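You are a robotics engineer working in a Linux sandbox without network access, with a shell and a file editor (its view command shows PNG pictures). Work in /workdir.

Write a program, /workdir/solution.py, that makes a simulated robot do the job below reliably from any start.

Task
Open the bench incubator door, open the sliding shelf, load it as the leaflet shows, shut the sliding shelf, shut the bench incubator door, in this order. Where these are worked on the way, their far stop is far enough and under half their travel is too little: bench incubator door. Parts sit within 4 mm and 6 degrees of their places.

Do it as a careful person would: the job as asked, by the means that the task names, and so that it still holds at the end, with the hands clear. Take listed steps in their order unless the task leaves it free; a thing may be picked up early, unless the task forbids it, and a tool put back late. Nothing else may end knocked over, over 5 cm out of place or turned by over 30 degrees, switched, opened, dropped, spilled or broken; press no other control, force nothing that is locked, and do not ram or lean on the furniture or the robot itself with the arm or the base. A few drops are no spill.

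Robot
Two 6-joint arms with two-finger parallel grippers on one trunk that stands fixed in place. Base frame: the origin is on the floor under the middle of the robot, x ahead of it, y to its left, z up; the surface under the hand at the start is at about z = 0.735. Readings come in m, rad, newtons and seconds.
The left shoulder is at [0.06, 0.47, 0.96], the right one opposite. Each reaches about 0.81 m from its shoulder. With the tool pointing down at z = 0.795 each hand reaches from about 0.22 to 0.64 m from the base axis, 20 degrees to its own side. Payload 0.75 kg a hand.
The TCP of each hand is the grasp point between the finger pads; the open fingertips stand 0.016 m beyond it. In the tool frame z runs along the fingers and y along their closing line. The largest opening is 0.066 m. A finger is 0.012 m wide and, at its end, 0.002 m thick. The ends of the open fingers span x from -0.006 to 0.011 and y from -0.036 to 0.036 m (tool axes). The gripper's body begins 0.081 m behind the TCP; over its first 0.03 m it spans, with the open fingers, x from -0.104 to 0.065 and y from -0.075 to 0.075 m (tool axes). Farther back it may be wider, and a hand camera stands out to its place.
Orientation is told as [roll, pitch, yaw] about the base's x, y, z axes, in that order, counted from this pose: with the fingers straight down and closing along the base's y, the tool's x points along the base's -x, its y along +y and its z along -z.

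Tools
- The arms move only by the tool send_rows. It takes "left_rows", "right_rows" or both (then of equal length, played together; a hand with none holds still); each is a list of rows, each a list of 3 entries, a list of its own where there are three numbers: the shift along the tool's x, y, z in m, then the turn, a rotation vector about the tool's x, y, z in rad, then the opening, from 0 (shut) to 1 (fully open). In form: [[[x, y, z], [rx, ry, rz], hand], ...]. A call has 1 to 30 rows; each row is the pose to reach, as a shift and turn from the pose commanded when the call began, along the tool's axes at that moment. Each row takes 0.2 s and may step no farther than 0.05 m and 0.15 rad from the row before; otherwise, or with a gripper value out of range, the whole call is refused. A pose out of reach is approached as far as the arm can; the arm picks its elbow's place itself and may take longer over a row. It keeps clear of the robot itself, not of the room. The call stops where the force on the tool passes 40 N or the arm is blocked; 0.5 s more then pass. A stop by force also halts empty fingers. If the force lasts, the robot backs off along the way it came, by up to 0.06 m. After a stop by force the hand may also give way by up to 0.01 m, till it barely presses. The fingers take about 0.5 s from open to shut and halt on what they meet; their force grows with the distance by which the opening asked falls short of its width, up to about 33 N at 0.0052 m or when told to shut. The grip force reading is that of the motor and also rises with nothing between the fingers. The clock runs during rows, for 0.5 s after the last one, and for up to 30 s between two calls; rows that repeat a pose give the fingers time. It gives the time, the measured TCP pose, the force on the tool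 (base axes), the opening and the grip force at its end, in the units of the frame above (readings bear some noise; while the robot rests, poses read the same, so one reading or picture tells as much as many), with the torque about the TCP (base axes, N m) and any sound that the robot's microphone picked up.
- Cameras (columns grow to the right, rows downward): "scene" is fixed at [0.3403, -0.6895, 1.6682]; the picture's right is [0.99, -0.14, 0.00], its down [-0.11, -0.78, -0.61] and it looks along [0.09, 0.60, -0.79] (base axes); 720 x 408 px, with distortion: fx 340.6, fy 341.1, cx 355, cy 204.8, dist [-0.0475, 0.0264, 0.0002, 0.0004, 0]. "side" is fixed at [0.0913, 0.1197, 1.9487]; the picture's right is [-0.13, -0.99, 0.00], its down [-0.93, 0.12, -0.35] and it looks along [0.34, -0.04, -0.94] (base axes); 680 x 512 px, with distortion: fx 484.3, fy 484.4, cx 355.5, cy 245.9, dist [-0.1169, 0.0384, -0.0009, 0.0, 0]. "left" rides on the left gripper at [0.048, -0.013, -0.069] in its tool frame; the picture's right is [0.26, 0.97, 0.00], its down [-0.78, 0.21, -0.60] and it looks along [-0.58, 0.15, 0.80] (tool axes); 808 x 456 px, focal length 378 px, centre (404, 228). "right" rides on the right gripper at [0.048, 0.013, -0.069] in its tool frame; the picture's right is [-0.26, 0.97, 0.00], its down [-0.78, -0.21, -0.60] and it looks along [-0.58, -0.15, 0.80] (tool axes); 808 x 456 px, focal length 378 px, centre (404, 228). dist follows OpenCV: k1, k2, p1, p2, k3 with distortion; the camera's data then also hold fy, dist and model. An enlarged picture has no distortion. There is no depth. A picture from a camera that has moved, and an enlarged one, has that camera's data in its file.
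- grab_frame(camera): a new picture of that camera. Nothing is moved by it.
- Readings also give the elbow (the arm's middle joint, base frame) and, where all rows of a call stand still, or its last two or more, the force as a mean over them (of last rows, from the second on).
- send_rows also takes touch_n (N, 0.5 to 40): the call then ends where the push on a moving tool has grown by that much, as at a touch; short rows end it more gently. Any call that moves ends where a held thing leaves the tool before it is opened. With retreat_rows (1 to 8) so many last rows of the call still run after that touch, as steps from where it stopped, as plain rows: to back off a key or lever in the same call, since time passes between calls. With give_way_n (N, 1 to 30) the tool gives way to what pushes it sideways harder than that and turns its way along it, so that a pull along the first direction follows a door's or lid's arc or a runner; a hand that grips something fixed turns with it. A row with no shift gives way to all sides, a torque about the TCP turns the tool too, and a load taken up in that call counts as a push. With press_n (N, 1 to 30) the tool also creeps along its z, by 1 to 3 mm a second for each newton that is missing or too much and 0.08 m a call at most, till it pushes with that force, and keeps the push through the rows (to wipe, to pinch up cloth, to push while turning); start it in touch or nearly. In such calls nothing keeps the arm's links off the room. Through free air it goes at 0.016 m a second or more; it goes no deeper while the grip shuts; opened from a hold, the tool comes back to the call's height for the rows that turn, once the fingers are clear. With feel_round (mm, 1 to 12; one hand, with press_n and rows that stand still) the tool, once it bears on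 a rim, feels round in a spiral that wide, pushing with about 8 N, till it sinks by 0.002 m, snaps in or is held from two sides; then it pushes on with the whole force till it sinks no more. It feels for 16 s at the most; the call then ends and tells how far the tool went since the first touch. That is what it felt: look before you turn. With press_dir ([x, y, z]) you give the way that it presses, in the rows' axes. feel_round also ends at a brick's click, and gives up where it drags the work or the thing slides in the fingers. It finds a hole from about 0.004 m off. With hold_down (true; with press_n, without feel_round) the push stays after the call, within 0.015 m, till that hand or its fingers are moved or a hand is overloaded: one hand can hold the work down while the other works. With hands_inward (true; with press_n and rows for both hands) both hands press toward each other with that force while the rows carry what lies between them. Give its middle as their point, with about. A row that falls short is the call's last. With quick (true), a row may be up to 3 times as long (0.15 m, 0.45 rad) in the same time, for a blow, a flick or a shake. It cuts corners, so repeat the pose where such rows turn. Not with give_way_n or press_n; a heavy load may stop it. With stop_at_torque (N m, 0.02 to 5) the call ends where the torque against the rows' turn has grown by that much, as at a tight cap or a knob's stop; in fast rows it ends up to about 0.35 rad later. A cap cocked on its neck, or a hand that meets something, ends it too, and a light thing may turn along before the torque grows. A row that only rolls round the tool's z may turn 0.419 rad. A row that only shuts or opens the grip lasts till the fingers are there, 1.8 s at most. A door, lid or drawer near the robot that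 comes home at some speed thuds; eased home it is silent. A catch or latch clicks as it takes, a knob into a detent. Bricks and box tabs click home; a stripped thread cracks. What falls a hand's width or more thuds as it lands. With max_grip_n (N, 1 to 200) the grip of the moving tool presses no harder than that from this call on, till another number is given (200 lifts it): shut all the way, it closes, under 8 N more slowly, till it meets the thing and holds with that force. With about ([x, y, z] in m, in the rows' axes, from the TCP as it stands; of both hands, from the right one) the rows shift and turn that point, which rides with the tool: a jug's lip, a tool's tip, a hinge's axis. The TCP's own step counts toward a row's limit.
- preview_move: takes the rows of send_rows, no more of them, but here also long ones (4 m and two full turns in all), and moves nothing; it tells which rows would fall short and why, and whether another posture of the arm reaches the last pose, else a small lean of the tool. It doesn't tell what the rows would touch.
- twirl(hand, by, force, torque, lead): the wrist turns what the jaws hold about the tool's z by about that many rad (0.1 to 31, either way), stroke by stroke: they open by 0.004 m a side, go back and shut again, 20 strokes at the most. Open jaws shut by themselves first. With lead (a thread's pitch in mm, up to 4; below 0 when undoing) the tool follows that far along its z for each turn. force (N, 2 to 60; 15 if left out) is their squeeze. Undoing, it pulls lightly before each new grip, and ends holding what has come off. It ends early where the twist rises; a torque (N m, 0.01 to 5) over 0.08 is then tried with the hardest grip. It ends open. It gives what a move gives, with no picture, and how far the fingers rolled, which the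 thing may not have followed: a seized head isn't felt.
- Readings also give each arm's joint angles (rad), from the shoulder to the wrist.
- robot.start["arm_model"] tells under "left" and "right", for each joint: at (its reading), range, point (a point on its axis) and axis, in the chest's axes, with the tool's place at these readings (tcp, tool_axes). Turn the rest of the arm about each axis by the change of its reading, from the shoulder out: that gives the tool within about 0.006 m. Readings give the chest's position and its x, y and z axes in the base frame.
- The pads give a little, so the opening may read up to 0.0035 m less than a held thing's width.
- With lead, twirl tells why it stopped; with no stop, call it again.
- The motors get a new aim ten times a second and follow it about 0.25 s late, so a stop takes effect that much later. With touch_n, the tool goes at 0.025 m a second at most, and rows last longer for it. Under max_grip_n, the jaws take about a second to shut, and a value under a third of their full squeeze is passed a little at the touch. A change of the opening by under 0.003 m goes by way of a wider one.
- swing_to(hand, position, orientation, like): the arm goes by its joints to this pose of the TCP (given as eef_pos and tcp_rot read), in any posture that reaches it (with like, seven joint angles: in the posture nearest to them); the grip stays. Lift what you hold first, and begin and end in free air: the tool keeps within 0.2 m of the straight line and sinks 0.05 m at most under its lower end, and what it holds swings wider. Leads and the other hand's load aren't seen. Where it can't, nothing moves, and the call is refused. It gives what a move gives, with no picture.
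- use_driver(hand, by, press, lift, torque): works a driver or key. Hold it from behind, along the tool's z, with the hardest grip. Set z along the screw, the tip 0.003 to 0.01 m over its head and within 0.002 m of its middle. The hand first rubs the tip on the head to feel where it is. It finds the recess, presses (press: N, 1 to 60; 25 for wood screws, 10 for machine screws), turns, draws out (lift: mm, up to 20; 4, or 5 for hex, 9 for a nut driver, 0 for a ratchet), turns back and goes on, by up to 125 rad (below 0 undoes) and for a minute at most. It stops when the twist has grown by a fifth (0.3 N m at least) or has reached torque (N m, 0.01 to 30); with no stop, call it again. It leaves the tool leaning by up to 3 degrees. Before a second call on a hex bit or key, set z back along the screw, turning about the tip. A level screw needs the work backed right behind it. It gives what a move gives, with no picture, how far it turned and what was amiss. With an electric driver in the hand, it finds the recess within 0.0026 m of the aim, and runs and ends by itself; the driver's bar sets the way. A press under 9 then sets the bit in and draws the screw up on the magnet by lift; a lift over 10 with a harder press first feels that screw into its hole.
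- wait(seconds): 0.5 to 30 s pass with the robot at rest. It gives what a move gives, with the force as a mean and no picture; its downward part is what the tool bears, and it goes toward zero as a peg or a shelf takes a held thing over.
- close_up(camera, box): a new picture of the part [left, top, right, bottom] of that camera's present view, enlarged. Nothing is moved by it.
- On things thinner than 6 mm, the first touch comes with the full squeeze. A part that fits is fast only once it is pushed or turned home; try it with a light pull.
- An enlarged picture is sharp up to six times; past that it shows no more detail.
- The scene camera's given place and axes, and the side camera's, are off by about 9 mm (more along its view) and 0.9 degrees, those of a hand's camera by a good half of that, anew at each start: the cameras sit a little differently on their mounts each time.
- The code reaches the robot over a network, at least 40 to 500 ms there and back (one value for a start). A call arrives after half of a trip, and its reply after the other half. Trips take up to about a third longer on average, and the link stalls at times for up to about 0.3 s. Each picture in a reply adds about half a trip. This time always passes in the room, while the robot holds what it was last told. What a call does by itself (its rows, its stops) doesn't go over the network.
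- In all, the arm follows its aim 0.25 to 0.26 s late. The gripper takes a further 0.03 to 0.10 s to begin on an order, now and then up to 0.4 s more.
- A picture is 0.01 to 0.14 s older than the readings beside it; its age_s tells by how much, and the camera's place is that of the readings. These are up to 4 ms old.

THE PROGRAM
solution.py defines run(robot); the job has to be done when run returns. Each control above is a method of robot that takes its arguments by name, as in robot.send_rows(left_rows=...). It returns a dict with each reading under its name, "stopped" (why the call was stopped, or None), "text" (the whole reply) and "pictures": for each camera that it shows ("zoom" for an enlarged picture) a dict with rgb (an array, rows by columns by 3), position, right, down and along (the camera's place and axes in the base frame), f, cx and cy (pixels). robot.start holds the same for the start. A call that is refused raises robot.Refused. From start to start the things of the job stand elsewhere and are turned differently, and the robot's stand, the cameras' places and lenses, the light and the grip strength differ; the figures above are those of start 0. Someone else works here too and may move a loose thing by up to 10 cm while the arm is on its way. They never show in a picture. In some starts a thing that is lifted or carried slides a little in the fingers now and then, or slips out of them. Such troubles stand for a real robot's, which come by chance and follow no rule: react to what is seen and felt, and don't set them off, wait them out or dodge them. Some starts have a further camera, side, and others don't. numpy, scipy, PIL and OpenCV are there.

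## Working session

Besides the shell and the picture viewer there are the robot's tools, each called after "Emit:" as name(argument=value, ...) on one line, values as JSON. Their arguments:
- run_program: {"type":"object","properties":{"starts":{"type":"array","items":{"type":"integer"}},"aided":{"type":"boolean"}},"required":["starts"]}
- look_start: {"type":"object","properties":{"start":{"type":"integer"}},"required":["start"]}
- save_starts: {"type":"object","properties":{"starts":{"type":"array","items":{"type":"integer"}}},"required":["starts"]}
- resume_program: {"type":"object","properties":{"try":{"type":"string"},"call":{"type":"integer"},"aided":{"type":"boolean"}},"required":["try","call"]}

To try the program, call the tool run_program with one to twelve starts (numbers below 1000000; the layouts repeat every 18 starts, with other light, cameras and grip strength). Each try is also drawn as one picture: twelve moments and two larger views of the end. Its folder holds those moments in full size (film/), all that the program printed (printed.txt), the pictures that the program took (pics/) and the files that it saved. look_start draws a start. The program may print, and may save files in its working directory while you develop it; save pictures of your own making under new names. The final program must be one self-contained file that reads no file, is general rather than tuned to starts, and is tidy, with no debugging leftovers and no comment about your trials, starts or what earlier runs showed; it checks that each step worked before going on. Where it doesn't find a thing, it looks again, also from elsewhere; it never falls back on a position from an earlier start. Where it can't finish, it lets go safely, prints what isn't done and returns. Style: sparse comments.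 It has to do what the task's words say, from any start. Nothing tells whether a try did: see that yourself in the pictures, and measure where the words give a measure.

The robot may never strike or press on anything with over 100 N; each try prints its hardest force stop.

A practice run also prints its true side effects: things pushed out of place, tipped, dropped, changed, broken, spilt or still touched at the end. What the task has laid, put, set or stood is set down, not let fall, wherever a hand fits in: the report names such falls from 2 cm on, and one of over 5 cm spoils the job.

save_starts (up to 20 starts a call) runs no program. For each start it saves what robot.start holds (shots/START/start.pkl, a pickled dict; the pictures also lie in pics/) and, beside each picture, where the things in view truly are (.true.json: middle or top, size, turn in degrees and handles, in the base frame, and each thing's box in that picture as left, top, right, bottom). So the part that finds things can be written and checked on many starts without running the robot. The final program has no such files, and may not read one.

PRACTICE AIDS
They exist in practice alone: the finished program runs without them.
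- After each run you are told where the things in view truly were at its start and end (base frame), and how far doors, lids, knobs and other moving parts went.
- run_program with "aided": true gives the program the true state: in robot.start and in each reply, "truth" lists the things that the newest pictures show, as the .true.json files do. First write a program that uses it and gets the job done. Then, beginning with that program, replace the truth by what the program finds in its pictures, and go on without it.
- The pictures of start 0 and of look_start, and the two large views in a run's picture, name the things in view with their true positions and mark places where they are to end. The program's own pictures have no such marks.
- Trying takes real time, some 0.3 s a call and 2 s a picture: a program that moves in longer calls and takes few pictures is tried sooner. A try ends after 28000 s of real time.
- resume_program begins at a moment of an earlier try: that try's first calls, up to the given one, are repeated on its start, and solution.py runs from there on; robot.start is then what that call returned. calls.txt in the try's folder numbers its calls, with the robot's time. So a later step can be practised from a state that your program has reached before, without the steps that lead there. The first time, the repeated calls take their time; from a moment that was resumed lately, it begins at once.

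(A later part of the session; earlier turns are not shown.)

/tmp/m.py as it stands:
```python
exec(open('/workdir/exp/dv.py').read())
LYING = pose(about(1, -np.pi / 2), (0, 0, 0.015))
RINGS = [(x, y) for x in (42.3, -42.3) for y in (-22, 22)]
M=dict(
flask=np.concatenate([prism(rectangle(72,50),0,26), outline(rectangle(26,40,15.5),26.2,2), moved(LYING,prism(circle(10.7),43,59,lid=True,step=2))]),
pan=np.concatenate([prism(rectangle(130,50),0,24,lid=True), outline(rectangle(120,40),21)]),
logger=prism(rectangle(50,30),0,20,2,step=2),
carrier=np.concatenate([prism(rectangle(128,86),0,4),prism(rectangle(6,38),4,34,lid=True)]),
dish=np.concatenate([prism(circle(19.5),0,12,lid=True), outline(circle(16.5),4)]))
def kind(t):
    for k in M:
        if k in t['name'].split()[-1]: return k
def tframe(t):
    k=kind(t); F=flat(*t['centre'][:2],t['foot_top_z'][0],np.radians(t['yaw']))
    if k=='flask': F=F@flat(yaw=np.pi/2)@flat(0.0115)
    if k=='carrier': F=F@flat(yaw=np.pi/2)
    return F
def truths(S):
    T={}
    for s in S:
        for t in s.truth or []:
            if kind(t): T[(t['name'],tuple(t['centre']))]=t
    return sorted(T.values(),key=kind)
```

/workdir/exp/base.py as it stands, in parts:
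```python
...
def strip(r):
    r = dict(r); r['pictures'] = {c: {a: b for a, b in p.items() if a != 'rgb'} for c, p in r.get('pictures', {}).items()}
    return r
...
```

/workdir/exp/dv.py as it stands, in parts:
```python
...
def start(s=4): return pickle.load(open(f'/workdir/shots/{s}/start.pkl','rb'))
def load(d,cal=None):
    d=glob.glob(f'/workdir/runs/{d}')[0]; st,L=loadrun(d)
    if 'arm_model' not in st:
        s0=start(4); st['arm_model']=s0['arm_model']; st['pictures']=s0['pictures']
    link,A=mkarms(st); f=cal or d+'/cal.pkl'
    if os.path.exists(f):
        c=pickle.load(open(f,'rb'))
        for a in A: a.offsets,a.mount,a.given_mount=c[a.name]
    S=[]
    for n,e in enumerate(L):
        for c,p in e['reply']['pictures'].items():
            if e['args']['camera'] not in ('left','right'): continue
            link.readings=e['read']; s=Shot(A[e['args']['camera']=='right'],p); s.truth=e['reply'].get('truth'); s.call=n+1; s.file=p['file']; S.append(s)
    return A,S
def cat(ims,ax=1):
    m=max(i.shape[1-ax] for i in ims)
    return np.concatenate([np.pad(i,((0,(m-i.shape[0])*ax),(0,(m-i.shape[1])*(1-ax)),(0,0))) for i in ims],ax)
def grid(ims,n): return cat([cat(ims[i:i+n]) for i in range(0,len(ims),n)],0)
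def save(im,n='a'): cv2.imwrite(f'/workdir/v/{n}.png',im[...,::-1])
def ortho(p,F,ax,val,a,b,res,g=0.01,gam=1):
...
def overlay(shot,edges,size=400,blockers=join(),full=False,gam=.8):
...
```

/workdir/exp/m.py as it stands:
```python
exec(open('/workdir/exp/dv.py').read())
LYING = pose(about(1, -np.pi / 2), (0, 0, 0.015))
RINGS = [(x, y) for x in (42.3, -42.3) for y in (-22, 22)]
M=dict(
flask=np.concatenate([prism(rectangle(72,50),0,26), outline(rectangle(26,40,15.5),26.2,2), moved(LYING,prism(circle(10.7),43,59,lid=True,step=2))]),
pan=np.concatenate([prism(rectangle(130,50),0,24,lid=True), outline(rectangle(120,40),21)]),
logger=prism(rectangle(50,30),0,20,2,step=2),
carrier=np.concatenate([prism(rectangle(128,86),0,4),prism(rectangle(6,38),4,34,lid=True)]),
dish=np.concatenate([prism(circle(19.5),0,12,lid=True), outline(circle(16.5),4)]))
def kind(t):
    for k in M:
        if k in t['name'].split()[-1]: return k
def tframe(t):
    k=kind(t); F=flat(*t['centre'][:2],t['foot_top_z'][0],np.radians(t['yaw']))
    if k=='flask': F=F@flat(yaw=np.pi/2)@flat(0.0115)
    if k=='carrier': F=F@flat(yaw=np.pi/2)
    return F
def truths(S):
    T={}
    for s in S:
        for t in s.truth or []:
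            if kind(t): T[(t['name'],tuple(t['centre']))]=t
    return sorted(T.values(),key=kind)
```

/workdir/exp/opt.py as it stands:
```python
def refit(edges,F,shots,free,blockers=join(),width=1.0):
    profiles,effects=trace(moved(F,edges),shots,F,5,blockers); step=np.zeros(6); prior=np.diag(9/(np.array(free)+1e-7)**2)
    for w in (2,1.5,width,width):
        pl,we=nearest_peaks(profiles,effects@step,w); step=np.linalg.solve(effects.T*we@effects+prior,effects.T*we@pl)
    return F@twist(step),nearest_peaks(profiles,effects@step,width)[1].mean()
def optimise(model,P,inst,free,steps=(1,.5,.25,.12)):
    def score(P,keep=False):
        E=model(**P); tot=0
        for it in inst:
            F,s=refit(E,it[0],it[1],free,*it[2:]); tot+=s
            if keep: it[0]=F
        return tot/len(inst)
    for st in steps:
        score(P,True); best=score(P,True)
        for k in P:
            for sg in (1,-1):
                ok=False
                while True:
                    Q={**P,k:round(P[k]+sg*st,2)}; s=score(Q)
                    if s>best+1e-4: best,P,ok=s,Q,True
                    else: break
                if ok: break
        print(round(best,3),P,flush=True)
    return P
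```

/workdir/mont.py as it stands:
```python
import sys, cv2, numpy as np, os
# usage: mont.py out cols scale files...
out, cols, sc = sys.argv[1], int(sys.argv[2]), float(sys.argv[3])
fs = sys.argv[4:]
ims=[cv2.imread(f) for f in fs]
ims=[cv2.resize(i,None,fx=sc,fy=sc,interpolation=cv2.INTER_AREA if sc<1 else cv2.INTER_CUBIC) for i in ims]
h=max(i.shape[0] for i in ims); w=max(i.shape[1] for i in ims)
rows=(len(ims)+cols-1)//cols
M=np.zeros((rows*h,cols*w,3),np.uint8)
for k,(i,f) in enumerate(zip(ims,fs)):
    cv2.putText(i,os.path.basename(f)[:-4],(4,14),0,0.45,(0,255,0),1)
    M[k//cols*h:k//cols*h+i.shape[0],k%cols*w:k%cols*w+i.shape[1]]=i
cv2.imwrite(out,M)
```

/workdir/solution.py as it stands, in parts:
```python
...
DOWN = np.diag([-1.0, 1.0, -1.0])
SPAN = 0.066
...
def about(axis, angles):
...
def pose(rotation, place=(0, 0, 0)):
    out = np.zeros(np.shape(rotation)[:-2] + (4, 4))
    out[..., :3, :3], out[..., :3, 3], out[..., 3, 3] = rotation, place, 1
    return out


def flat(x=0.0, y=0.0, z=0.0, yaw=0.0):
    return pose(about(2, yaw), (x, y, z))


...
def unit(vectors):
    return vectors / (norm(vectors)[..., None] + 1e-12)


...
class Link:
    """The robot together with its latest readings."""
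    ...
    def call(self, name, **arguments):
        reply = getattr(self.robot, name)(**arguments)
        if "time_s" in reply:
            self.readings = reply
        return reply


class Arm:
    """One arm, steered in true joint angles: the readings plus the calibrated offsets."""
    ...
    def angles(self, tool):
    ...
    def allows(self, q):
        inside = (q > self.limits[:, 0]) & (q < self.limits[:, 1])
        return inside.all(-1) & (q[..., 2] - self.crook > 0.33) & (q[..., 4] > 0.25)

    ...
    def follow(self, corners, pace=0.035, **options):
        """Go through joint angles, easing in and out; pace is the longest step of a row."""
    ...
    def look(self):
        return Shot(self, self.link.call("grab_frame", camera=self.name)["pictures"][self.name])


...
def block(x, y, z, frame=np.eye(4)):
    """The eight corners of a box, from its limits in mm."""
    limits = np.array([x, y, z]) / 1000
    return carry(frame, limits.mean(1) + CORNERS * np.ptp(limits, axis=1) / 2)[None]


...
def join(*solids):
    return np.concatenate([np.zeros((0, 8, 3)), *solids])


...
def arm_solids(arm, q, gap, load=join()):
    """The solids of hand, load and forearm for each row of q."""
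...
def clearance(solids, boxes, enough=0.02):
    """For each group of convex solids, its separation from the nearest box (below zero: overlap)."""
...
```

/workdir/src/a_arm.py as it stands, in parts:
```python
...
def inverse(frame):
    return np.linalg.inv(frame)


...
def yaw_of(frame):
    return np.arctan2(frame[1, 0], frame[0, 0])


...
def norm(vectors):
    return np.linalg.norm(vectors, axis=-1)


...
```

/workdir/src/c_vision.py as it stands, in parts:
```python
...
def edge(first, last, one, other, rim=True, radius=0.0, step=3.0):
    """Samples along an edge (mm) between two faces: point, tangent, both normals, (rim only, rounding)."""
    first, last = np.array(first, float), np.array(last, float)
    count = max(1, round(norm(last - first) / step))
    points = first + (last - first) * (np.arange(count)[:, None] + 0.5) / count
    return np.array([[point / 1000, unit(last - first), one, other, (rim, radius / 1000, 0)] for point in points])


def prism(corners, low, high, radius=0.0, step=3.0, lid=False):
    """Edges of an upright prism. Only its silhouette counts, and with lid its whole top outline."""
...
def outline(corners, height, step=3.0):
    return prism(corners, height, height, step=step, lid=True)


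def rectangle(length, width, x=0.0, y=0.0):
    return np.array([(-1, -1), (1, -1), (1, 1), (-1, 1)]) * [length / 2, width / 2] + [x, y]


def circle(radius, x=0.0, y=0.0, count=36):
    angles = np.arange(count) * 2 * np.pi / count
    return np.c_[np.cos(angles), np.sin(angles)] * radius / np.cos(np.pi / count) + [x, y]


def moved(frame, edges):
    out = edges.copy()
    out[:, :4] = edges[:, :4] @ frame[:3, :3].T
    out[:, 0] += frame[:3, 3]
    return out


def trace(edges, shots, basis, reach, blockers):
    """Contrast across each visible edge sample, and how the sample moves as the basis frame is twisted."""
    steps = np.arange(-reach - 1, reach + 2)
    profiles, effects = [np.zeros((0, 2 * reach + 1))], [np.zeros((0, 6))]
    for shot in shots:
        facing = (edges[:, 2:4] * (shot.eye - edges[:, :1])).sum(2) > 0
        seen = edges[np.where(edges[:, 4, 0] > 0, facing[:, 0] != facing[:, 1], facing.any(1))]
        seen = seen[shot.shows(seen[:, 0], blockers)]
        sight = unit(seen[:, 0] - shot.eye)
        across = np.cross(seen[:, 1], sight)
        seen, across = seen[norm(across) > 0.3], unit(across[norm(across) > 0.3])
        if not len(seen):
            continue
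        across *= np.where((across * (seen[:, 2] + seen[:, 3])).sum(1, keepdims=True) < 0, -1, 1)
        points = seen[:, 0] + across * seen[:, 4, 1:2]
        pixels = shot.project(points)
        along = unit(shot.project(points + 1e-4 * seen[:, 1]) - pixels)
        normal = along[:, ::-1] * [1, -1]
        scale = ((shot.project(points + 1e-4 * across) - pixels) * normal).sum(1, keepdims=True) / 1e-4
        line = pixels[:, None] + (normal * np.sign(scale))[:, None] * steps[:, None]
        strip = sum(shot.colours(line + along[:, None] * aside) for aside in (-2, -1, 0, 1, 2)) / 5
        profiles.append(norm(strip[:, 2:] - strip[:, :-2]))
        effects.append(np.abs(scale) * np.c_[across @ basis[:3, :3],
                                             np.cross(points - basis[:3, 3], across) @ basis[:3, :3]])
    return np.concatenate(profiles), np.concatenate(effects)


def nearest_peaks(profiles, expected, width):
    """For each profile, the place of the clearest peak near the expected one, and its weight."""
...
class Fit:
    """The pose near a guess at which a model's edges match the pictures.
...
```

```bash
cd /workdir && tail -n 2 runs/015_start4/calls.txt | cut -c1-150; cat > exp/h2.py <<'E'


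def setup(robot, d):
    import pickle
    st = pickle.load(open(f'/workdir/runs/{d}/log.pkl', 'rb'))[0]
    now = robot.start; robot.start = st
    link = Link(robot); arms = [Arm(link, 'left'), Arm(link, 'right')]
    link.call('wait', seconds=0.5)
    c = pickle.load(open(f'/workdir/runs/{d}/cal.pkl', 'rb'))
    for a in arms:
        a.offsets, a.mount, a.given_mount = c[a.name]; a.aimed = a.q
    pickle.dump(c, open('cal.pkl', 'wb'))
    return link, arms
E
cat > exp/e9.py <<'E'
def orbit(a, c, d):
    Q = []
    for yaw in np.arange(-3, 3.2, 0.9):
        for pitch in ((-0.25, 0.0, -0.45) if len(Q) % 2 else (0.05, -0.2, -0.45)):
            T = flat(*c, yaw) @ pose(about(1, -pitch) @ DOWN)
            cam = T @ a.mount
            ray = unit(cam[:3, :3] @ np.array([-0.12 * a.side * -1, -0.2, 1]))
            T[:3, 3] += np.array(c) - ray * d - cam[:3, 3]
            q = a.angles(T)
            if a.allows(q) and clearance(arm_solids(a, q[None], SPAN), BOX)[0] > 0.012:
                Q.append(q); break
    return sorted(Q, key=lambda q: q[5])
BOX = join(block((445, 800), (-130, 225), (0, 975)), block((0, 900), (-900, 900), (0, 775)), block((0, 900), (240, 900), (0, 790)), block((-200, 182), (-900, 900), (0, 838)), block((585, 900), (200, 900), (0, 1020)))
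JOBS = ((0, (0.339, 0.285, 0.775), 0.17), (0, (0.383, 0.086, 0.75), 0.19), (1, (0.505, -0.228, 0.74), 0.2), (1, (0.411, -0.348, 0.741), 0.16), (1, (0.329, -0.396, 0.745), 0.16))
def run(robot):
    link, arms = setup(robot, '015_start4')
    def park(a): a.follow(a.angles(flat(0.27, a.side * 0.45, 1.05) @ pose(DOWN)), 0.045)
    for n, (h, c, d) in enumerate(JOBS):
        a = arms[h]
        for q in orbit(a, c, d):
            if clearance(arm_solids(a, np.linspace(a.aimed, q, 25), SPAN), BOX).min() < 0.008:
                up = a.angles(flat(0.29, a.side * 0.25, 0.95) @ pose(DOWN))
                a.follow(np.r_[up[:5], a.aimed[5]]); a.follow(np.r_[up[:5], q[5]])
            a.follow(q); a.look()
        if n in (1, 4): park(a)
E
cat > /tmp/t.py <<'E'
exec(open('/workdir/exp/m.py').read()); exec(open('/workdir/exp/e9.py').read())
A,S=load('015_start4')
for h,c,d in JOBS:
    a=A[h]; Q=orbit(a,c,d); up = a.angles(flat(0.29, a.side * 0.25, 0.95) @ pose(DOWN)); print(len(Q),np.array([clearance(arm_solids(a,np.linspace(np.r_[up[:5],q[5]],q,25),SPAN),BOX).min() for q in Q])*1e3)
E
python3 /tmp/t.py; cat src/[a-d]_*.py exp/h2.py exp/e9.py src/z_dev.py > solution.py
```

```text
78 169.5 s send_rows
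79 170.7 s send_rows
7 [20. 20. 20. 20. 20. 20. 20.]
3 [20.   20.   12.96]
5 [19.12 20.    4.25 15.27 20.  ]
6 [20. 20. 20. 20. 20. 20.]
6 [20. 20. 20. 20. 20. 20.]
```

Emit:
resume_program(try="015_start4", call=79, aided=true)

```text
start 4: the program ran to its end; ended at 321 s after 64 calls; force stops 0; side effects: none; picture: runs/016_start4/film.png
truly, at the start (base frame, m): bench incubator door middle [0.498, 0.061, 0.871], turned to 0.0 degrees (shut 0.0, open 150.0); sliding shelf middle [0.628, 0.047, 0.824], slid to 0.0 (shut 0.0, open 0.235); orange-capped flask middle [0.328, 0.451, 0.772], turned -90.0 degrees; blue-capped flask middle [0.324, 0.371, 0.772], turned -94.0 degrees; orange-capped flask middle [0.324, 0.285, 0.772], turned -88.0 degrees; blue-capped flask middle [0.452, 0.455, 0.772], turned -92.0 degrees; blue-capped flask middle [0.45, 0.372, 0.772], turned 99.0 degrees; orange-capped flask middle [0.449, 0.295, 0.772], turned -93.0 degrees; dish carrier middle [0.505, -0.228, 0.752], turned 42.0 degrees; small culture dish middle [0.352, -0.025, 0.741], turned -68.0 degrees; small culture dish middle [0.411, -0.348, 0.741], turned -27.0 degrees; small culture dish middle [0.288, -0.282, 0.741], turned -40.0 degrees; small culture dish middle [0.486, -0.395, 0.741], turned 15.0 degrees; wick pan middle [0.383, 0.086, 0.747], turned -58.0 degrees; temperature logger middle [0.329, -0.396, 0.745], turned -68.0 degrees
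truly, at the end (base frame, m): bench incubator door middle [0.498, 0.061, 0.871], turned to 0.0 degrees (shut 0.0, open 150.0); sliding shelf middle [0.628, 0.047, 0.824], slid to 0.0 (shut 0.0, open 0.235); orange-capped flask middle [0.328, 0.451, 0.772], turned -90.0 degrees; blue-capped flask middle [0.324, 0.371, 0.772], turned -94.0 degrees; orange-capped flask middle [0.324, 0.285, 0.772], turned -88.0 degrees; blue-capped flask middle [0.452, 0.455, 0.772], turned -92.0 degrees; blue-capped flask middle [0.45, 0.372, 0.772], turned 99.0 degrees; orange-capped flask middle [0.449, 0.295, 0.772], turned -93.0 degrees; dish carrier middle [0.505, -0.228, 0.752], turned 42.0 degrees; small culture dish middle [0.352, -0.025, 0.741], turned -68.0 degrees; small culture dish middle [0.411, -0.348, 0.741], turned -27.0 degrees; small culture dish middle [0.288, -0.282, 0.741], turned -40.0 degrees; small culture dish middle [0.486, -0.395, 0.741], turned 15.0 degrees; wick pan middle [0.383, 0.086, 0.747], turned -58.0 degrees; temperature logger middle [0.329, -0.396, 0.745], turned -68.0 degrees; light switch rocker middle [0.45, 0.695, 1.193], turned to 7.0 degrees (shut -7.0, open 7.0)
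truly, parts that move: bench incubator door turns from 0 (shut) to 150 (open) degrees: 0 at the start, 0 to 0 on the way, 0 at the end; sliding shelf slides from 0 (shut) to 235 (open) mm: 0 at the start, 0 to 0 on the way, 0 at the end; light switch rocker turns from -7 (shut) to 7 (open) degrees: 7 at the start, 7 to 7 on the way, 7 at the end
```

```bash
cd /workdir
cat > /tmp/t.py <<'E'
exec(open('/workdir/exp/m.py').read()); exec(open('/workdir/exp/opt.py').read())
C=np.concatenate
MM=dict(
flask=(lambda r,lx,ll,lw,lz,cr,c0,c1,cz,qx,qy,q0,q1:C([prism(rectangle(72,50),0,26,r,5), outline(rectangle(ll,lw,lx),lz,3), moved(pose(about(1,-np.pi/2),(0,0,cz/1e3)),prism(circle(cr,count=24),c0,c1,step=2)),prism(rectangle(qx,qy),q0,q1,step=5)]),dict(r=2,lx=15.5,ll=26,lw=40,lz=26.2,cr=10.5,c0=43,c1=59,cz=15,qx=67,qy=45,q0=2,q1=7),slice(0,7)),
pan=(lambda r,a,b,c,ia,ib:C([prism(rectangle(130,50),0,24,r,5), outline(rectangle(a,b),c,5), outline(rectangle(ia,ib),24,5)]),dict(r=4,a=120,b=40,c=22,ia=126,ib=46),slice(7,10)),
logger=(lambda r,a,b,c,z:C([prism(rectangle(50,30),0,20,r,step=3),outline(rectangle(a,b,0,c),z)]),dict(r=3,a=38,b=15,c=4,z=20.2),slice(21,27)),
carrier=(lambda h,fx,fy,rx,ry,r0,r1,rh:C([prism(rectangle(128,86),0,h,step=5),prism(rectangle(fx,fy),4,34),*[outline(circle(r,x*rx,y*ry,18),rh,9) for r in (r0,r1) for x in (1,-1) for y in (1,-1)]]),dict(h=4,fx=6,fy=38,rx=42.3,ry=22,r0=20.3,r1=22,rh=7),slice(10,15)),
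dish=(lambda R,l0,r,m0,m1:C([prism(circle(R),l0,12,step=4), prism(circle(r),m0,m1,step=4)]),dict(R=19.5,l0=6,r=17,m0=1,m1=4.5),slice(15,21)))
S=load('016_start4')[1]
for k in sys.argv[1:]:
    model,P,sl=MM[k]; E=model(**P); sh=S[sl]
    t=min([t for t in truths(sh) if kind(t)==k],key=lambda t:sum(norm(s.eye-t['centre']) for s in sh)); F=flat(.003)@tframe(t)
    f=max([Fit(E,F@flat(yaw=y),sh,[.004,.004,.002,0,0,.05*(k!='dish')]) for y in ((0,np.pi) if k=='logger' else (0,))],key=lambda f:f.support)
    inst=[[f.frame,sh]]
    print(k); P=optimise(model,P,inst,[.008,.008,.008,0,0,.1*(k!='dish')],(.5,.25,.25,.12)); print([round(it[0][2,3]*1e3,1) for it in inst],np.degrees(yaw_of(inverse(F)@inst[0][0])))
    print(np.array([(refit(model(**P),inst[0][0],[s],[.008,.008,.008,0,0,0])[0]-inst[0][0])[:3,3] for s in sh]).T*1e3)
    save(cat([overlay(s,moved(inst[0][0],model(**P)),400) for s in sh[1:3]]),k)
E
export OMP_NUM_THREADS=1 OPENBLAS_NUM_THREADS=1; (python3 /tmp/t.py flask pan > /tmp/o1 &  python3 /tmp/t.py logger carrier dish >/tmp/o2; wait); cat /tmp/o1 /tmp/o2; python3 mont.py v/a.png 2 1 v/{flask,pan,logger,carrier,dish}.png
```

```text
Traceback (most recent call last):
  File "/tmp/t.py", line 9, in <module>
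    S=load('016_start4')[1]
      ~~~~^^^^^^^^^^^^^^
  File "<string>", line 16, in load
  File "<string>", line 10, in mkarms
  File "/workdir/src/a_arm.py", line 122, in __init__
    self.mount = self.given_mount = inverse(self.read_pose()) @ given_camera(start["pictures"][name])
                                                                             ~~~~~~~~~~~~~~~~~^^^^^^
KeyError: 'left'
Traceback (most recent call last):
  File "/tmp/t.py", line 9, in <module>
    S=load('016_start4')[1]
      ~~~~^^^^^^^^^^^^^^
  File "<string>", line 16, in load
  File "<string>", line 10, in mkarms
  File "/workdir/src/a_arm.py", line 122, in __init__
    self.mount = self.given_mount = inverse(self.read_pose()) @ given_camera(start["pictures"][name])
                                                                             ~~~~~~~~~~~~~~~~~^^^^^^
KeyError: 'left'
```

View /workdir/v/a.png

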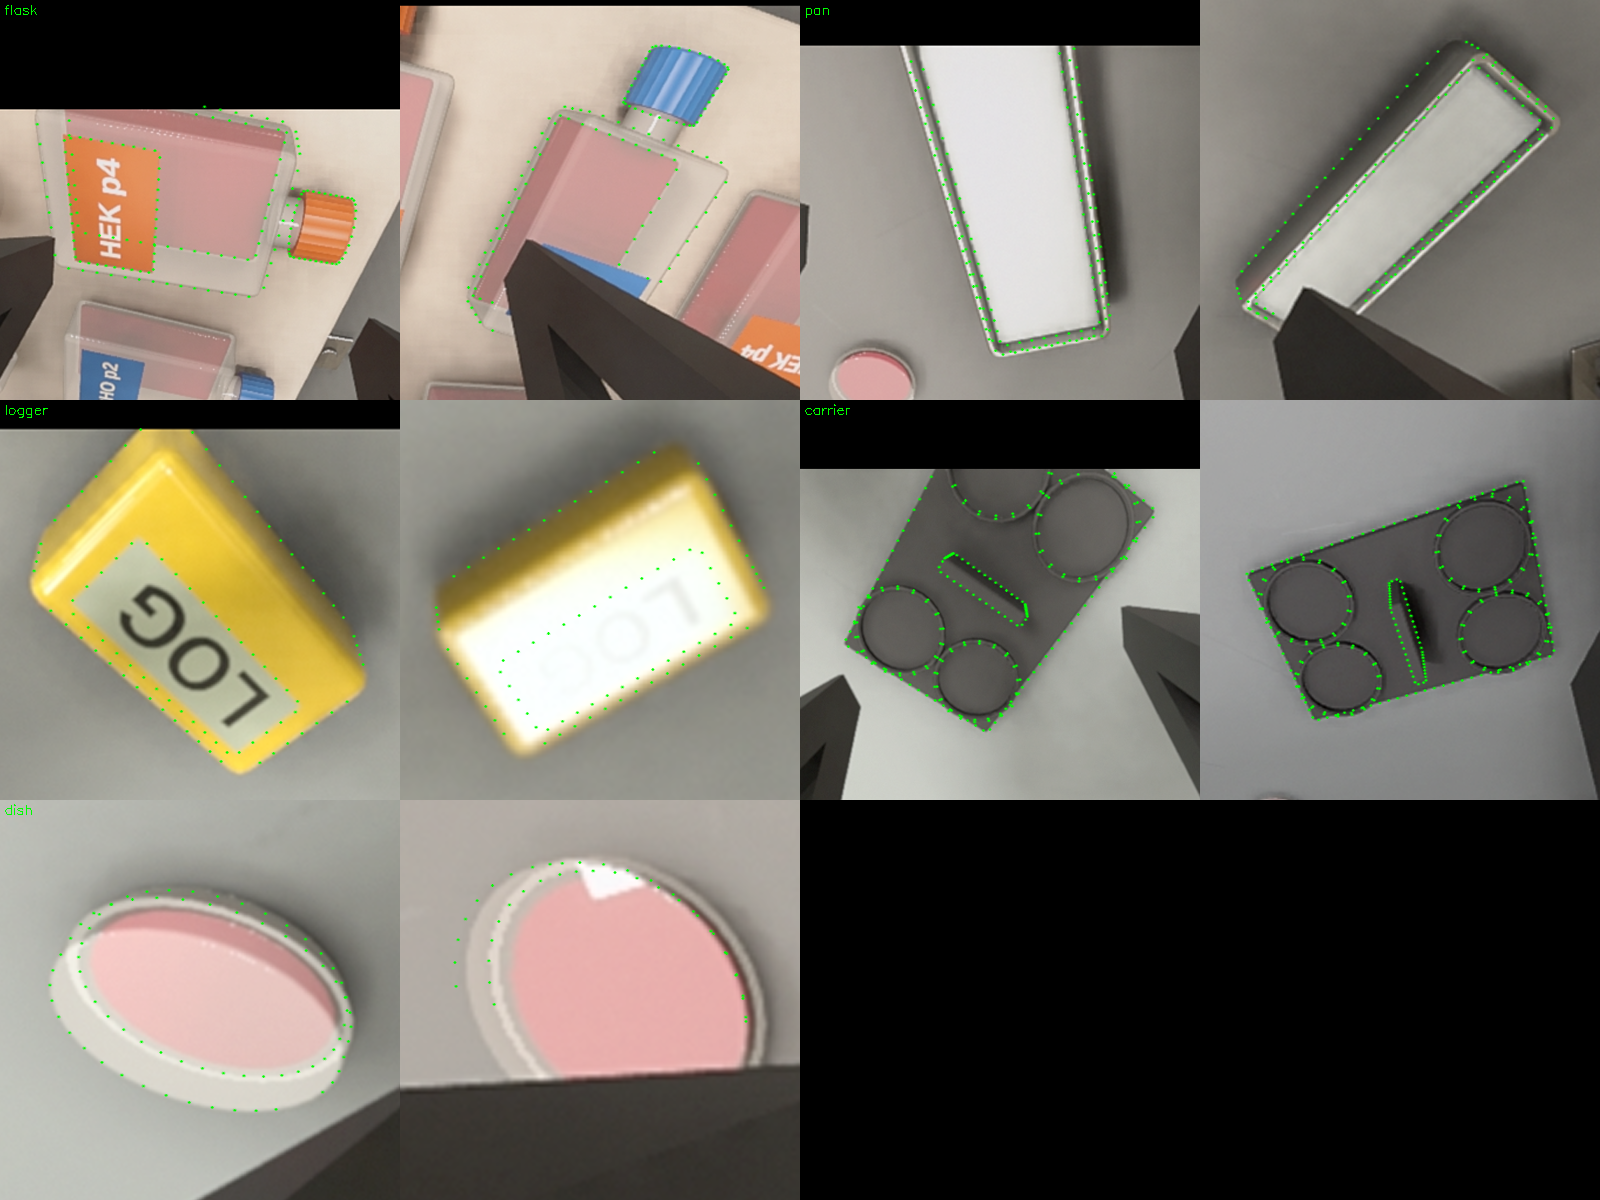

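```bash
cd /workdir && python3 - <<'E'
s=open('src/c_vision.py').read()
s=s.replace('''    """Samples along an edge (mm) between two faces: point, tangent, both normals, (rim only, rounding)."""''','''    """Samples along an edge (mm): point, tangent, both faces' normals, (silhouette only, rounding), tint."""''')
s=s.replace('''    return np.array([[point / 1000, unit(last - first), one, other, (rim, radius / 1000, 0)] for point in points])
''','''    return np.array([[point / 1000, unit(last - first), one, other, (rim, radius / 1000, 0), (0, 0, 0)]
                     for point in points])


def tinted(tint, *edges):
    """Edges whose inside differs from their outside in this direction of colour."""
    edges = np.concatenate(edges)
    edges[:, 5] = tint
    return edges
''')
s=s.replace('''        profiles.append(norm(strip[:, 2:] - strip[:, :-2]))
''','''        change = strip[:, :-2] - strip[:, 2:]
        profiles.append(np.where(seen[:, 5:].any(2), (change * seen[:, 5:]).sum(2).clip(0), norm(change)))
''')
open('src/c_vision.py','w').write(s)
s=open('exp/dv.py').read()
s=s.replace("""    if 'arm_model' not in st:
        s0=start(4); st['arm_model']=s0['arm_model']; st['pictures']=s0['pictures']""","""    if 'arm_model' not in st or 'left' not in st['pictures'] or 'right' not in st['pictures']: st=start(4)""")
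open('exp/dv.py','w').write(s)
s=open('/tmp/t.py').read()
a=s.index('MM=dict'); b=s.index("S=load")
s=s[:a]+'''PINK=(1.4,-1.0,-.4); OR=(1,0,-1); YE=(.5,.5,-1); LI=np.full(3,.6)
MM=dict(
flask=(lambda r,lx,ll,lw,lz,cr,c0,c1,cz,qx,qy,q0,q1,qo:C([prism(rectangle(72,50),0,26,r,5), tinted(OR,outline(rectangle(ll,lw,lx),lz,3), moved(pose(about(1,-np.pi/2),(0,0,cz/1e3)),prism(circle(cr,count=24),c0,c1,step=2))),tinted(PINK,prism(rectangle(qx,qy,qo),q0,q1,step=5))]),dict(r=2,lx=15.5,ll=26,lw=40,lz=26.2,cr=10.5,c0=43,c1=59,cz=15,qx=67,qy=45,q0=2,q1=7,qo=0),slice(0,7)),
pan=(lambda r,a,b,c,z,oa,ob:C([tinted(LI,prism(rectangle(oa,ob),z-2*r,z,r,5,True)), tinted(LI/3,outline(rectangle(a,b),c,5))]),dict(r=.5,a=120,b=40,c=22,z=24,oa=130,ob=50),slice(7,10)),
logger=(lambda r,a,b,c,z:C([tinted(YE,prism(rectangle(50,30),0,20,r,step=3)),tinted(-np.array(YE),outline(rectangle(a,b,0,c),z))]),dict(r=3,a=38,b=15,c=4,z=20.2),slice(21,27)),
carrier=(lambda h,fx,fy,rx,ry,r0,r1,rh:C([tinted(-LI,prism(rectangle(128,86),0,h,step=5)),prism(rectangle(fx,fy),4,34),*[tinted(LI*2*sg,outline(circle(r,x*rx,y*ry,18),rh,9)) for r,sg in ((r0,-1),(r1,1)) for x in (1,-1) for y in (1,-1)]]),dict(h=4,fx=6,fy=38,rx=42.3,ry=22,r0=20.3,r1=22,rh=7),slice(10,15)),
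dish=(lambda R,l0,r,m0,m1:C([tinted(LI,prism(circle(R),l0,12,step=4)), tinted(PINK,prism(circle(r),m0,m1,step=4))]),dict(R=19.5,l0=6,r=17,m0=1,m1=4.5),slice(15,21)))
'''+s[b:]
open('/tmp/t.py','w').write(s)
E
export OMP_NUM_THREADS=1 OPENBLAS_NUM_THREADS=1; (python3 /tmp/t.py flask pan > /tmp/o1 &  python3 /tmp/t.py logger carrier dish >/tmp/o2; wait); cat /tmp/o1 /tmp/o2 | awk '!/^0\./ || ++n%4==0'; python3 mont.py v/a.png 2 1 v/{flask,pan,logger,carrier,dish}.png
```

```text
flask
0.545 {'r': 5.0, 'lx': 15.0, 'll': 25.87, 'lw': 39.75, 'lz': 26.58, 'cr': 10.38, 'c0': 43, 'c1': 58.5, 'cz': 14.87, 'qx': 67.37, 'qy': 44.12, 'q0': 1.63, 'q1': 6.39, 'qo': 0.25}
[np.float64(760.0)] -0.18349625685116283
[[ 0.12  0.2  -0.07 -0.   -0.07 -0.1  -0.32]
 [ 0.25 -0.03 -0.13 -0.16 -0.12  0.1  -0.19]
 [ 0.13  0.07  0.51  0.44 -0.1   0.17 -0.44]]
pan
0.588 {'r': 2.37, 'a': 120.5, 'b': 41.0, 'c': 20.5, 'z': 24, 'oa': 131.12, 'ob': 50.25}
[np.float64(735.2)] -0.07524552655517883
[[ 0.14 -0.05 -0.05]
 [-0.06  0.    0.36]
 [-0.22 -0.62  0.61]]
logger
0.525 {'r': 3.5, 'a': 38.25, 'b': 16.38, 'c': 4.5, 'z': 19.7}
[np.float64(736.8)] 0.36229168441055376
[[ 0.3   0.1   0.49 -0.08 -0.54 -0.21]
 [ 0.5   0.04 -0.24 -0.33  0.03  0.12]
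 [-1.43 -0.34 -0.8  -0.42  0.01 -0.27]]
carrier
0.394 {'h': 1.0, 'fx': 5.75, 'fy': 38.0, 'rx': 42.05, 'ry': 22.25, 'r0': 20.55, 'r1': 22, 'rh': 6.25}
[np.float64(740.2)] -0.22228010759572517
[[-0.17  0.1   0.2  -0.27 -0.48]
 [ 0.26  0.05 -0.12 -0.34  0.11]
 [-0.43 -0.22  0.01 -0.44 -0.86]]
dish
0.702 {'R': 19.25, 'l0': 4.51, 'r': 16.87, 'm0': 4.5, 'm1': 4.5}
[np.float64(736.6)] -1.2511370875508779e-13
[[ 0.17  0.18  0.19 -0.19 -0.15 -0.05]
 [ 0.12 -0.13 -0.03 -0.11 -0.03  0.06]
 [ 0.06 -0.1  -0.36 -0.27 -0.08 -0.04]]
```

View /workdir/v/a.png

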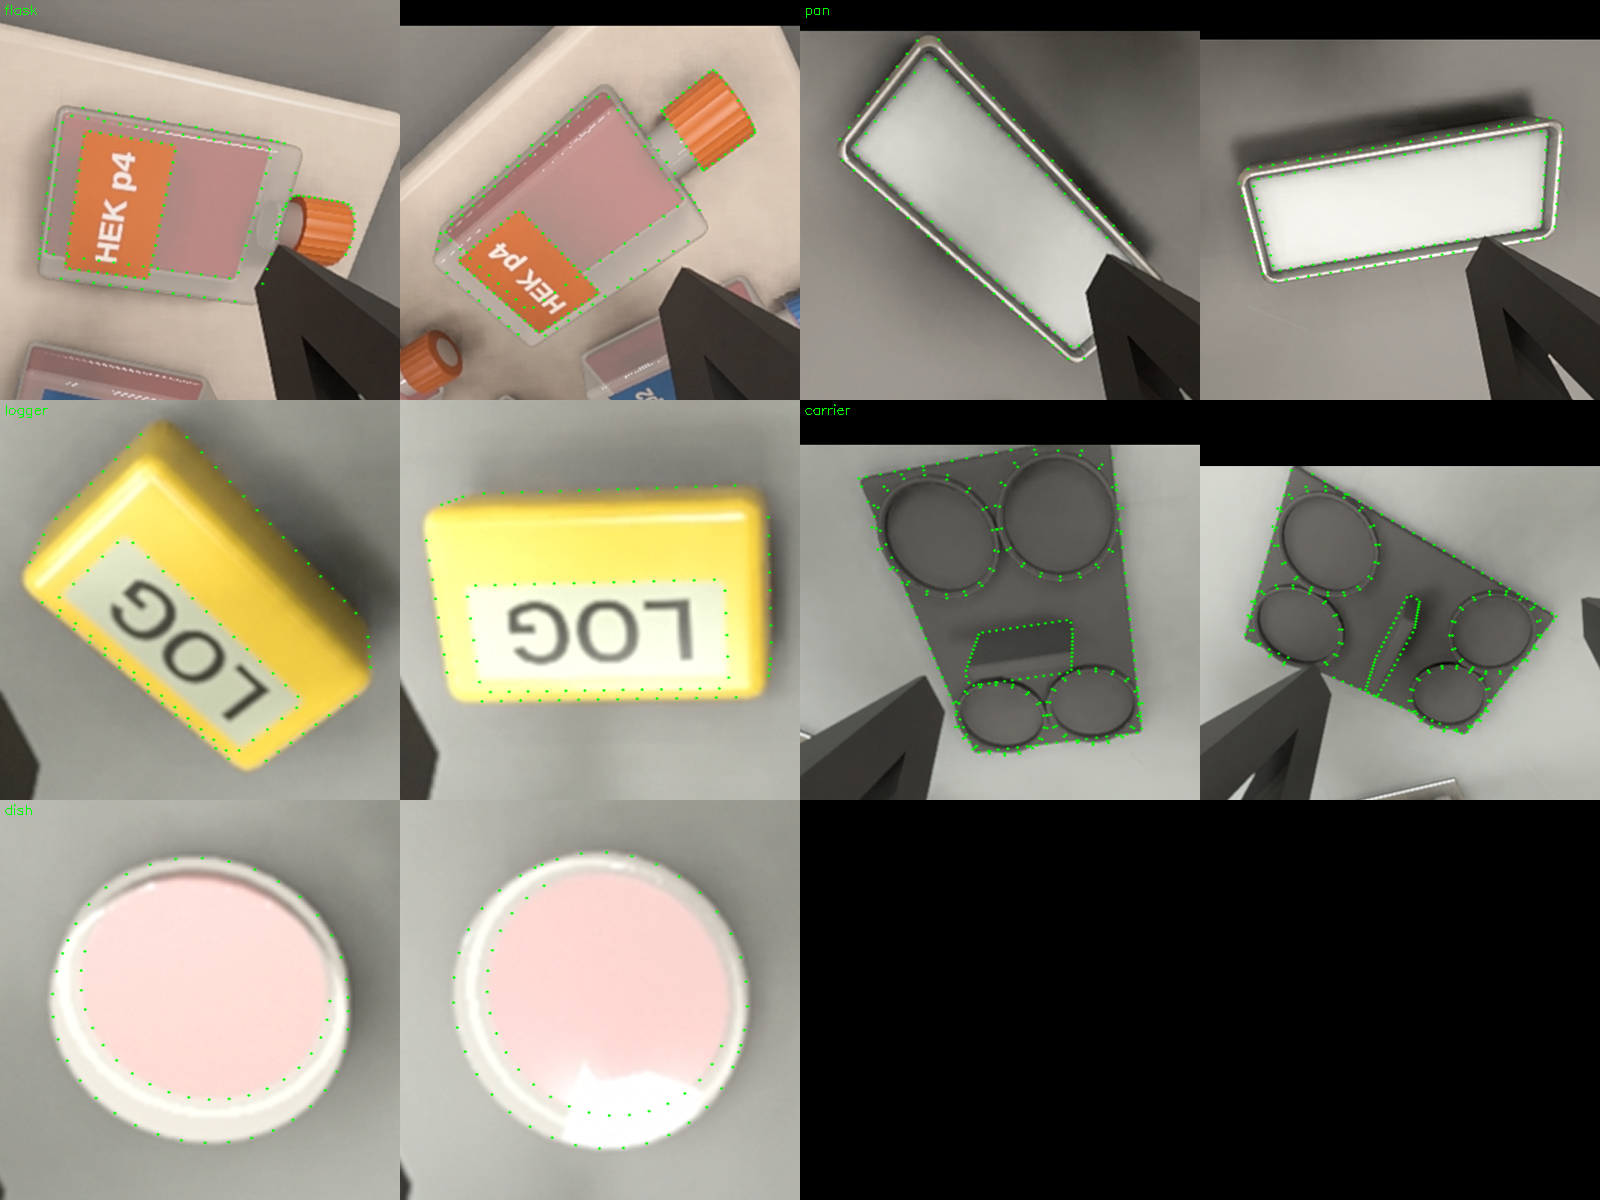

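```bash
cd /workdir
cat > /tmp/t.py <<'E'
exec(open('/workdir/exp/m.py').read())
A,S=load('009_start4',cal='/workdir/runs/015_start4/cal.pkl')
print([(s.arm.name,s.eye.round(2)) for s in S])
save(grid([cv2.resize(s.rgb,None,fx=.66,fy=.66,interpolation=cv2.INTER_AREA) for s in S[-10:-1]],3))
E
python3 /tmp/t.py
```

```text
[('left', array([0.4 , 0.07, 0.9 ])), ('left', array([0.44, 0.07, 0.86])), ('left', array([0.36, 0.11, 1.12])), ('left', array([0.39, 0.15, 1.14])), ('left', array([0.37, 0.21, 1.04])), ('left', array([0.38, 0.1 , 1.07])), ('left', array([0.46, 0.2 , 1.06])), ('left', array([0.4 , 0.2 , 1.03])), ('right', array([ 0.33, -0.09,  1.05])), ('right', array([ 0.39, -0.14,  1.05])), ('right', array([ 0.32, -0.05,  1.05])), ('right', array([ 0.32, -0.05,  1.07]))]
```

View /workdir/v/a.png

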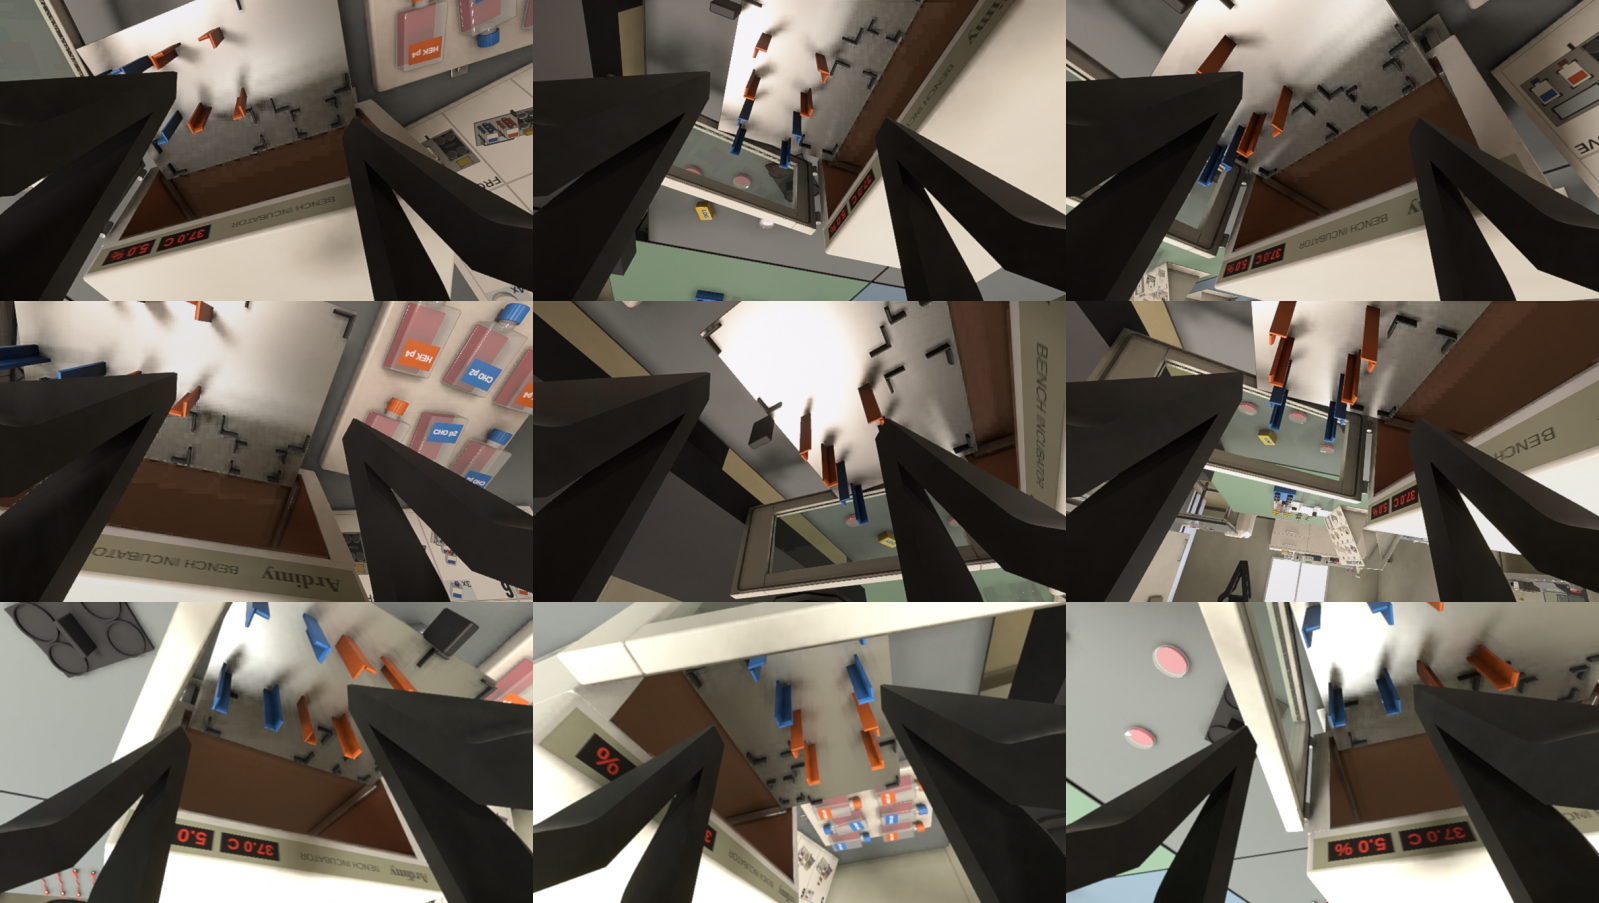

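```bash
cd /workdir && cat > /tmp/t.py <<'E'
exec(open('/workdir/exp/m.py').read()); exec(open('/workdir/exp/opt.py').read())
C=np.concatenate; OR=np.array((1,0,-1.)); LI=np.full(3,.6)
A,S=load('009_start4',cal='/workdir/runs/015_start4/cal.pkl'); S=S[2:]
def nest(x,y,l,w,ax,ay,h,t=2):
    out=[]
    for sx in (1,-1):
        for sy in (1,-1):
            c=(np.array([(0,0),(0,-ay),(t,-ay),(t,t),(-ax,t),(-ax,0)])+[l/2,w/2])*[sx,sy]+[x,y]
            out.append(prism(c[::sx*sy],0,h,step=4))
    return C(out)
PP=dict(o=dict(x=-20,y=-12.7,l=75,w=53,ax=10,ay=10,h=60,t=2),b=dict(x=-20,y=-99,l=75,w=53,ax=10,ay=10,h=60,t=2),c=dict(x=-17.5,y=89,l=131,w=89,ax=16,ay=16,h=5,t=2),l=dict(x=74.5,y=89,l=33,w=53,ax=10,ay=10,h=7,t=2),p=dict(x=64,y=-53.2,l=53,w=133,ax=16,ay=16,h=8,t=2))
T=dict(o=OR,b=-OR,c=-LI,l=-LI,p=-LI)
def whole(): return C([tinted(T[k],nest(**PP[k])) for k in PP])
F=flat(.632-.2032,.05,.823)
inst=[]
for s in S:
    f=Fit(whole(),F,[s],[.004,.004,.003,0,0,.005]); inst.append([f.frame,[s]])
def score(E): return np.concatenate([nearest_peaks(p,np.zeros(len(p)),1.2)[1] for p in [trace(moved(it[0],E),it[1],it[0],4,join())[0] for it in inst]]).mean()
for st in (1,.5,.5,.25,.25):
    for it in inst: it[0],s=refit(whole(),it[0],it[1],[.004,.004,.004,0,0,.01])
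    for n,P in PP.items():
        best=score(tinted(T[n],nest(**P)))
        for k in P:
            for d in (st,-st,2*st,-2*st):
                s=score(tinted(T[n],nest(**{**P,k:P[k]+d}))) if P[k]+d>.1 or k in 'xy' else 0
                if s>best: best=s; P[k]=round(P[k]+d,2)
        if st==.25: print(n,round(best,2),P)
print(np.array([[*(it[0]-F)[:3,3]*1e3,np.degrees(yaw_of(it[0]))] for it in inst]).T)
ims=[overlay(inst[i][1][0],moved(inst[i][0],whole()),1200,full=True,gam=.6) for i in (4,)]
Cb=flat(.517,.05,.735)
ims+=[ortho(S[i],Cb,0,0,(.18,-.18),(.245,.19),.0003) for i in (1,9)]
save(cat(ims,0))
E
OMP_NUM_THREADS=1 python3 /tmp/t.py | tail -n 9
```

```text
o 0.45 {'x': -20, 'y': -12.7, 'l': 75.75, 'w': 53.5, 'ax': 10, 'ay': 9.5, 'h': 60.75, 't': 2}
b 0.41 {'x': -20, 'y': -99, 'l': 75.5, 'w': 53.5, 'ax': 9.75, 'ay': 9.75, 'h': 61, 't': 2}
c 0.67 {'x': -17.75, 'y': 89, 'l': 130.5, 'w': 88.5, 'ax': 15.75, 'ay': 16, 'h': 6, 't': 3}
l 0.68 {'x': 74.5, 'y': 89, 'l': 33, 'w': 52.75, 'ax': 10.25, 'ay': 10.0, 'h': 7.25, 't': 2.5}
p 0.58 {'x': 64.25, 'y': -52.45, 'l': 53.25, 'w': 133.25, 'ax': 16.5, 'ay': 16.25, 'h': 7.5, 't': 2.25}
[[ 0.07 -0.16 -0.15  0.33 -0.38 -0.08  0.06 -0.26 -0.02 -0.09]
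 [-0.13 -0.28 -0.67 -0.01 -0.25 -0.3   0.77  0.54  0.83  0.52]
 [ 0.66  1.02  0.91  0.8   0.93  0.83  1.01  1.38  0.8   0.71]
 [-0.18 -0.23 -0.21 -0.14 -0.17 -0.25 -0.27 -0.16 -0.27 -0.21]]
```

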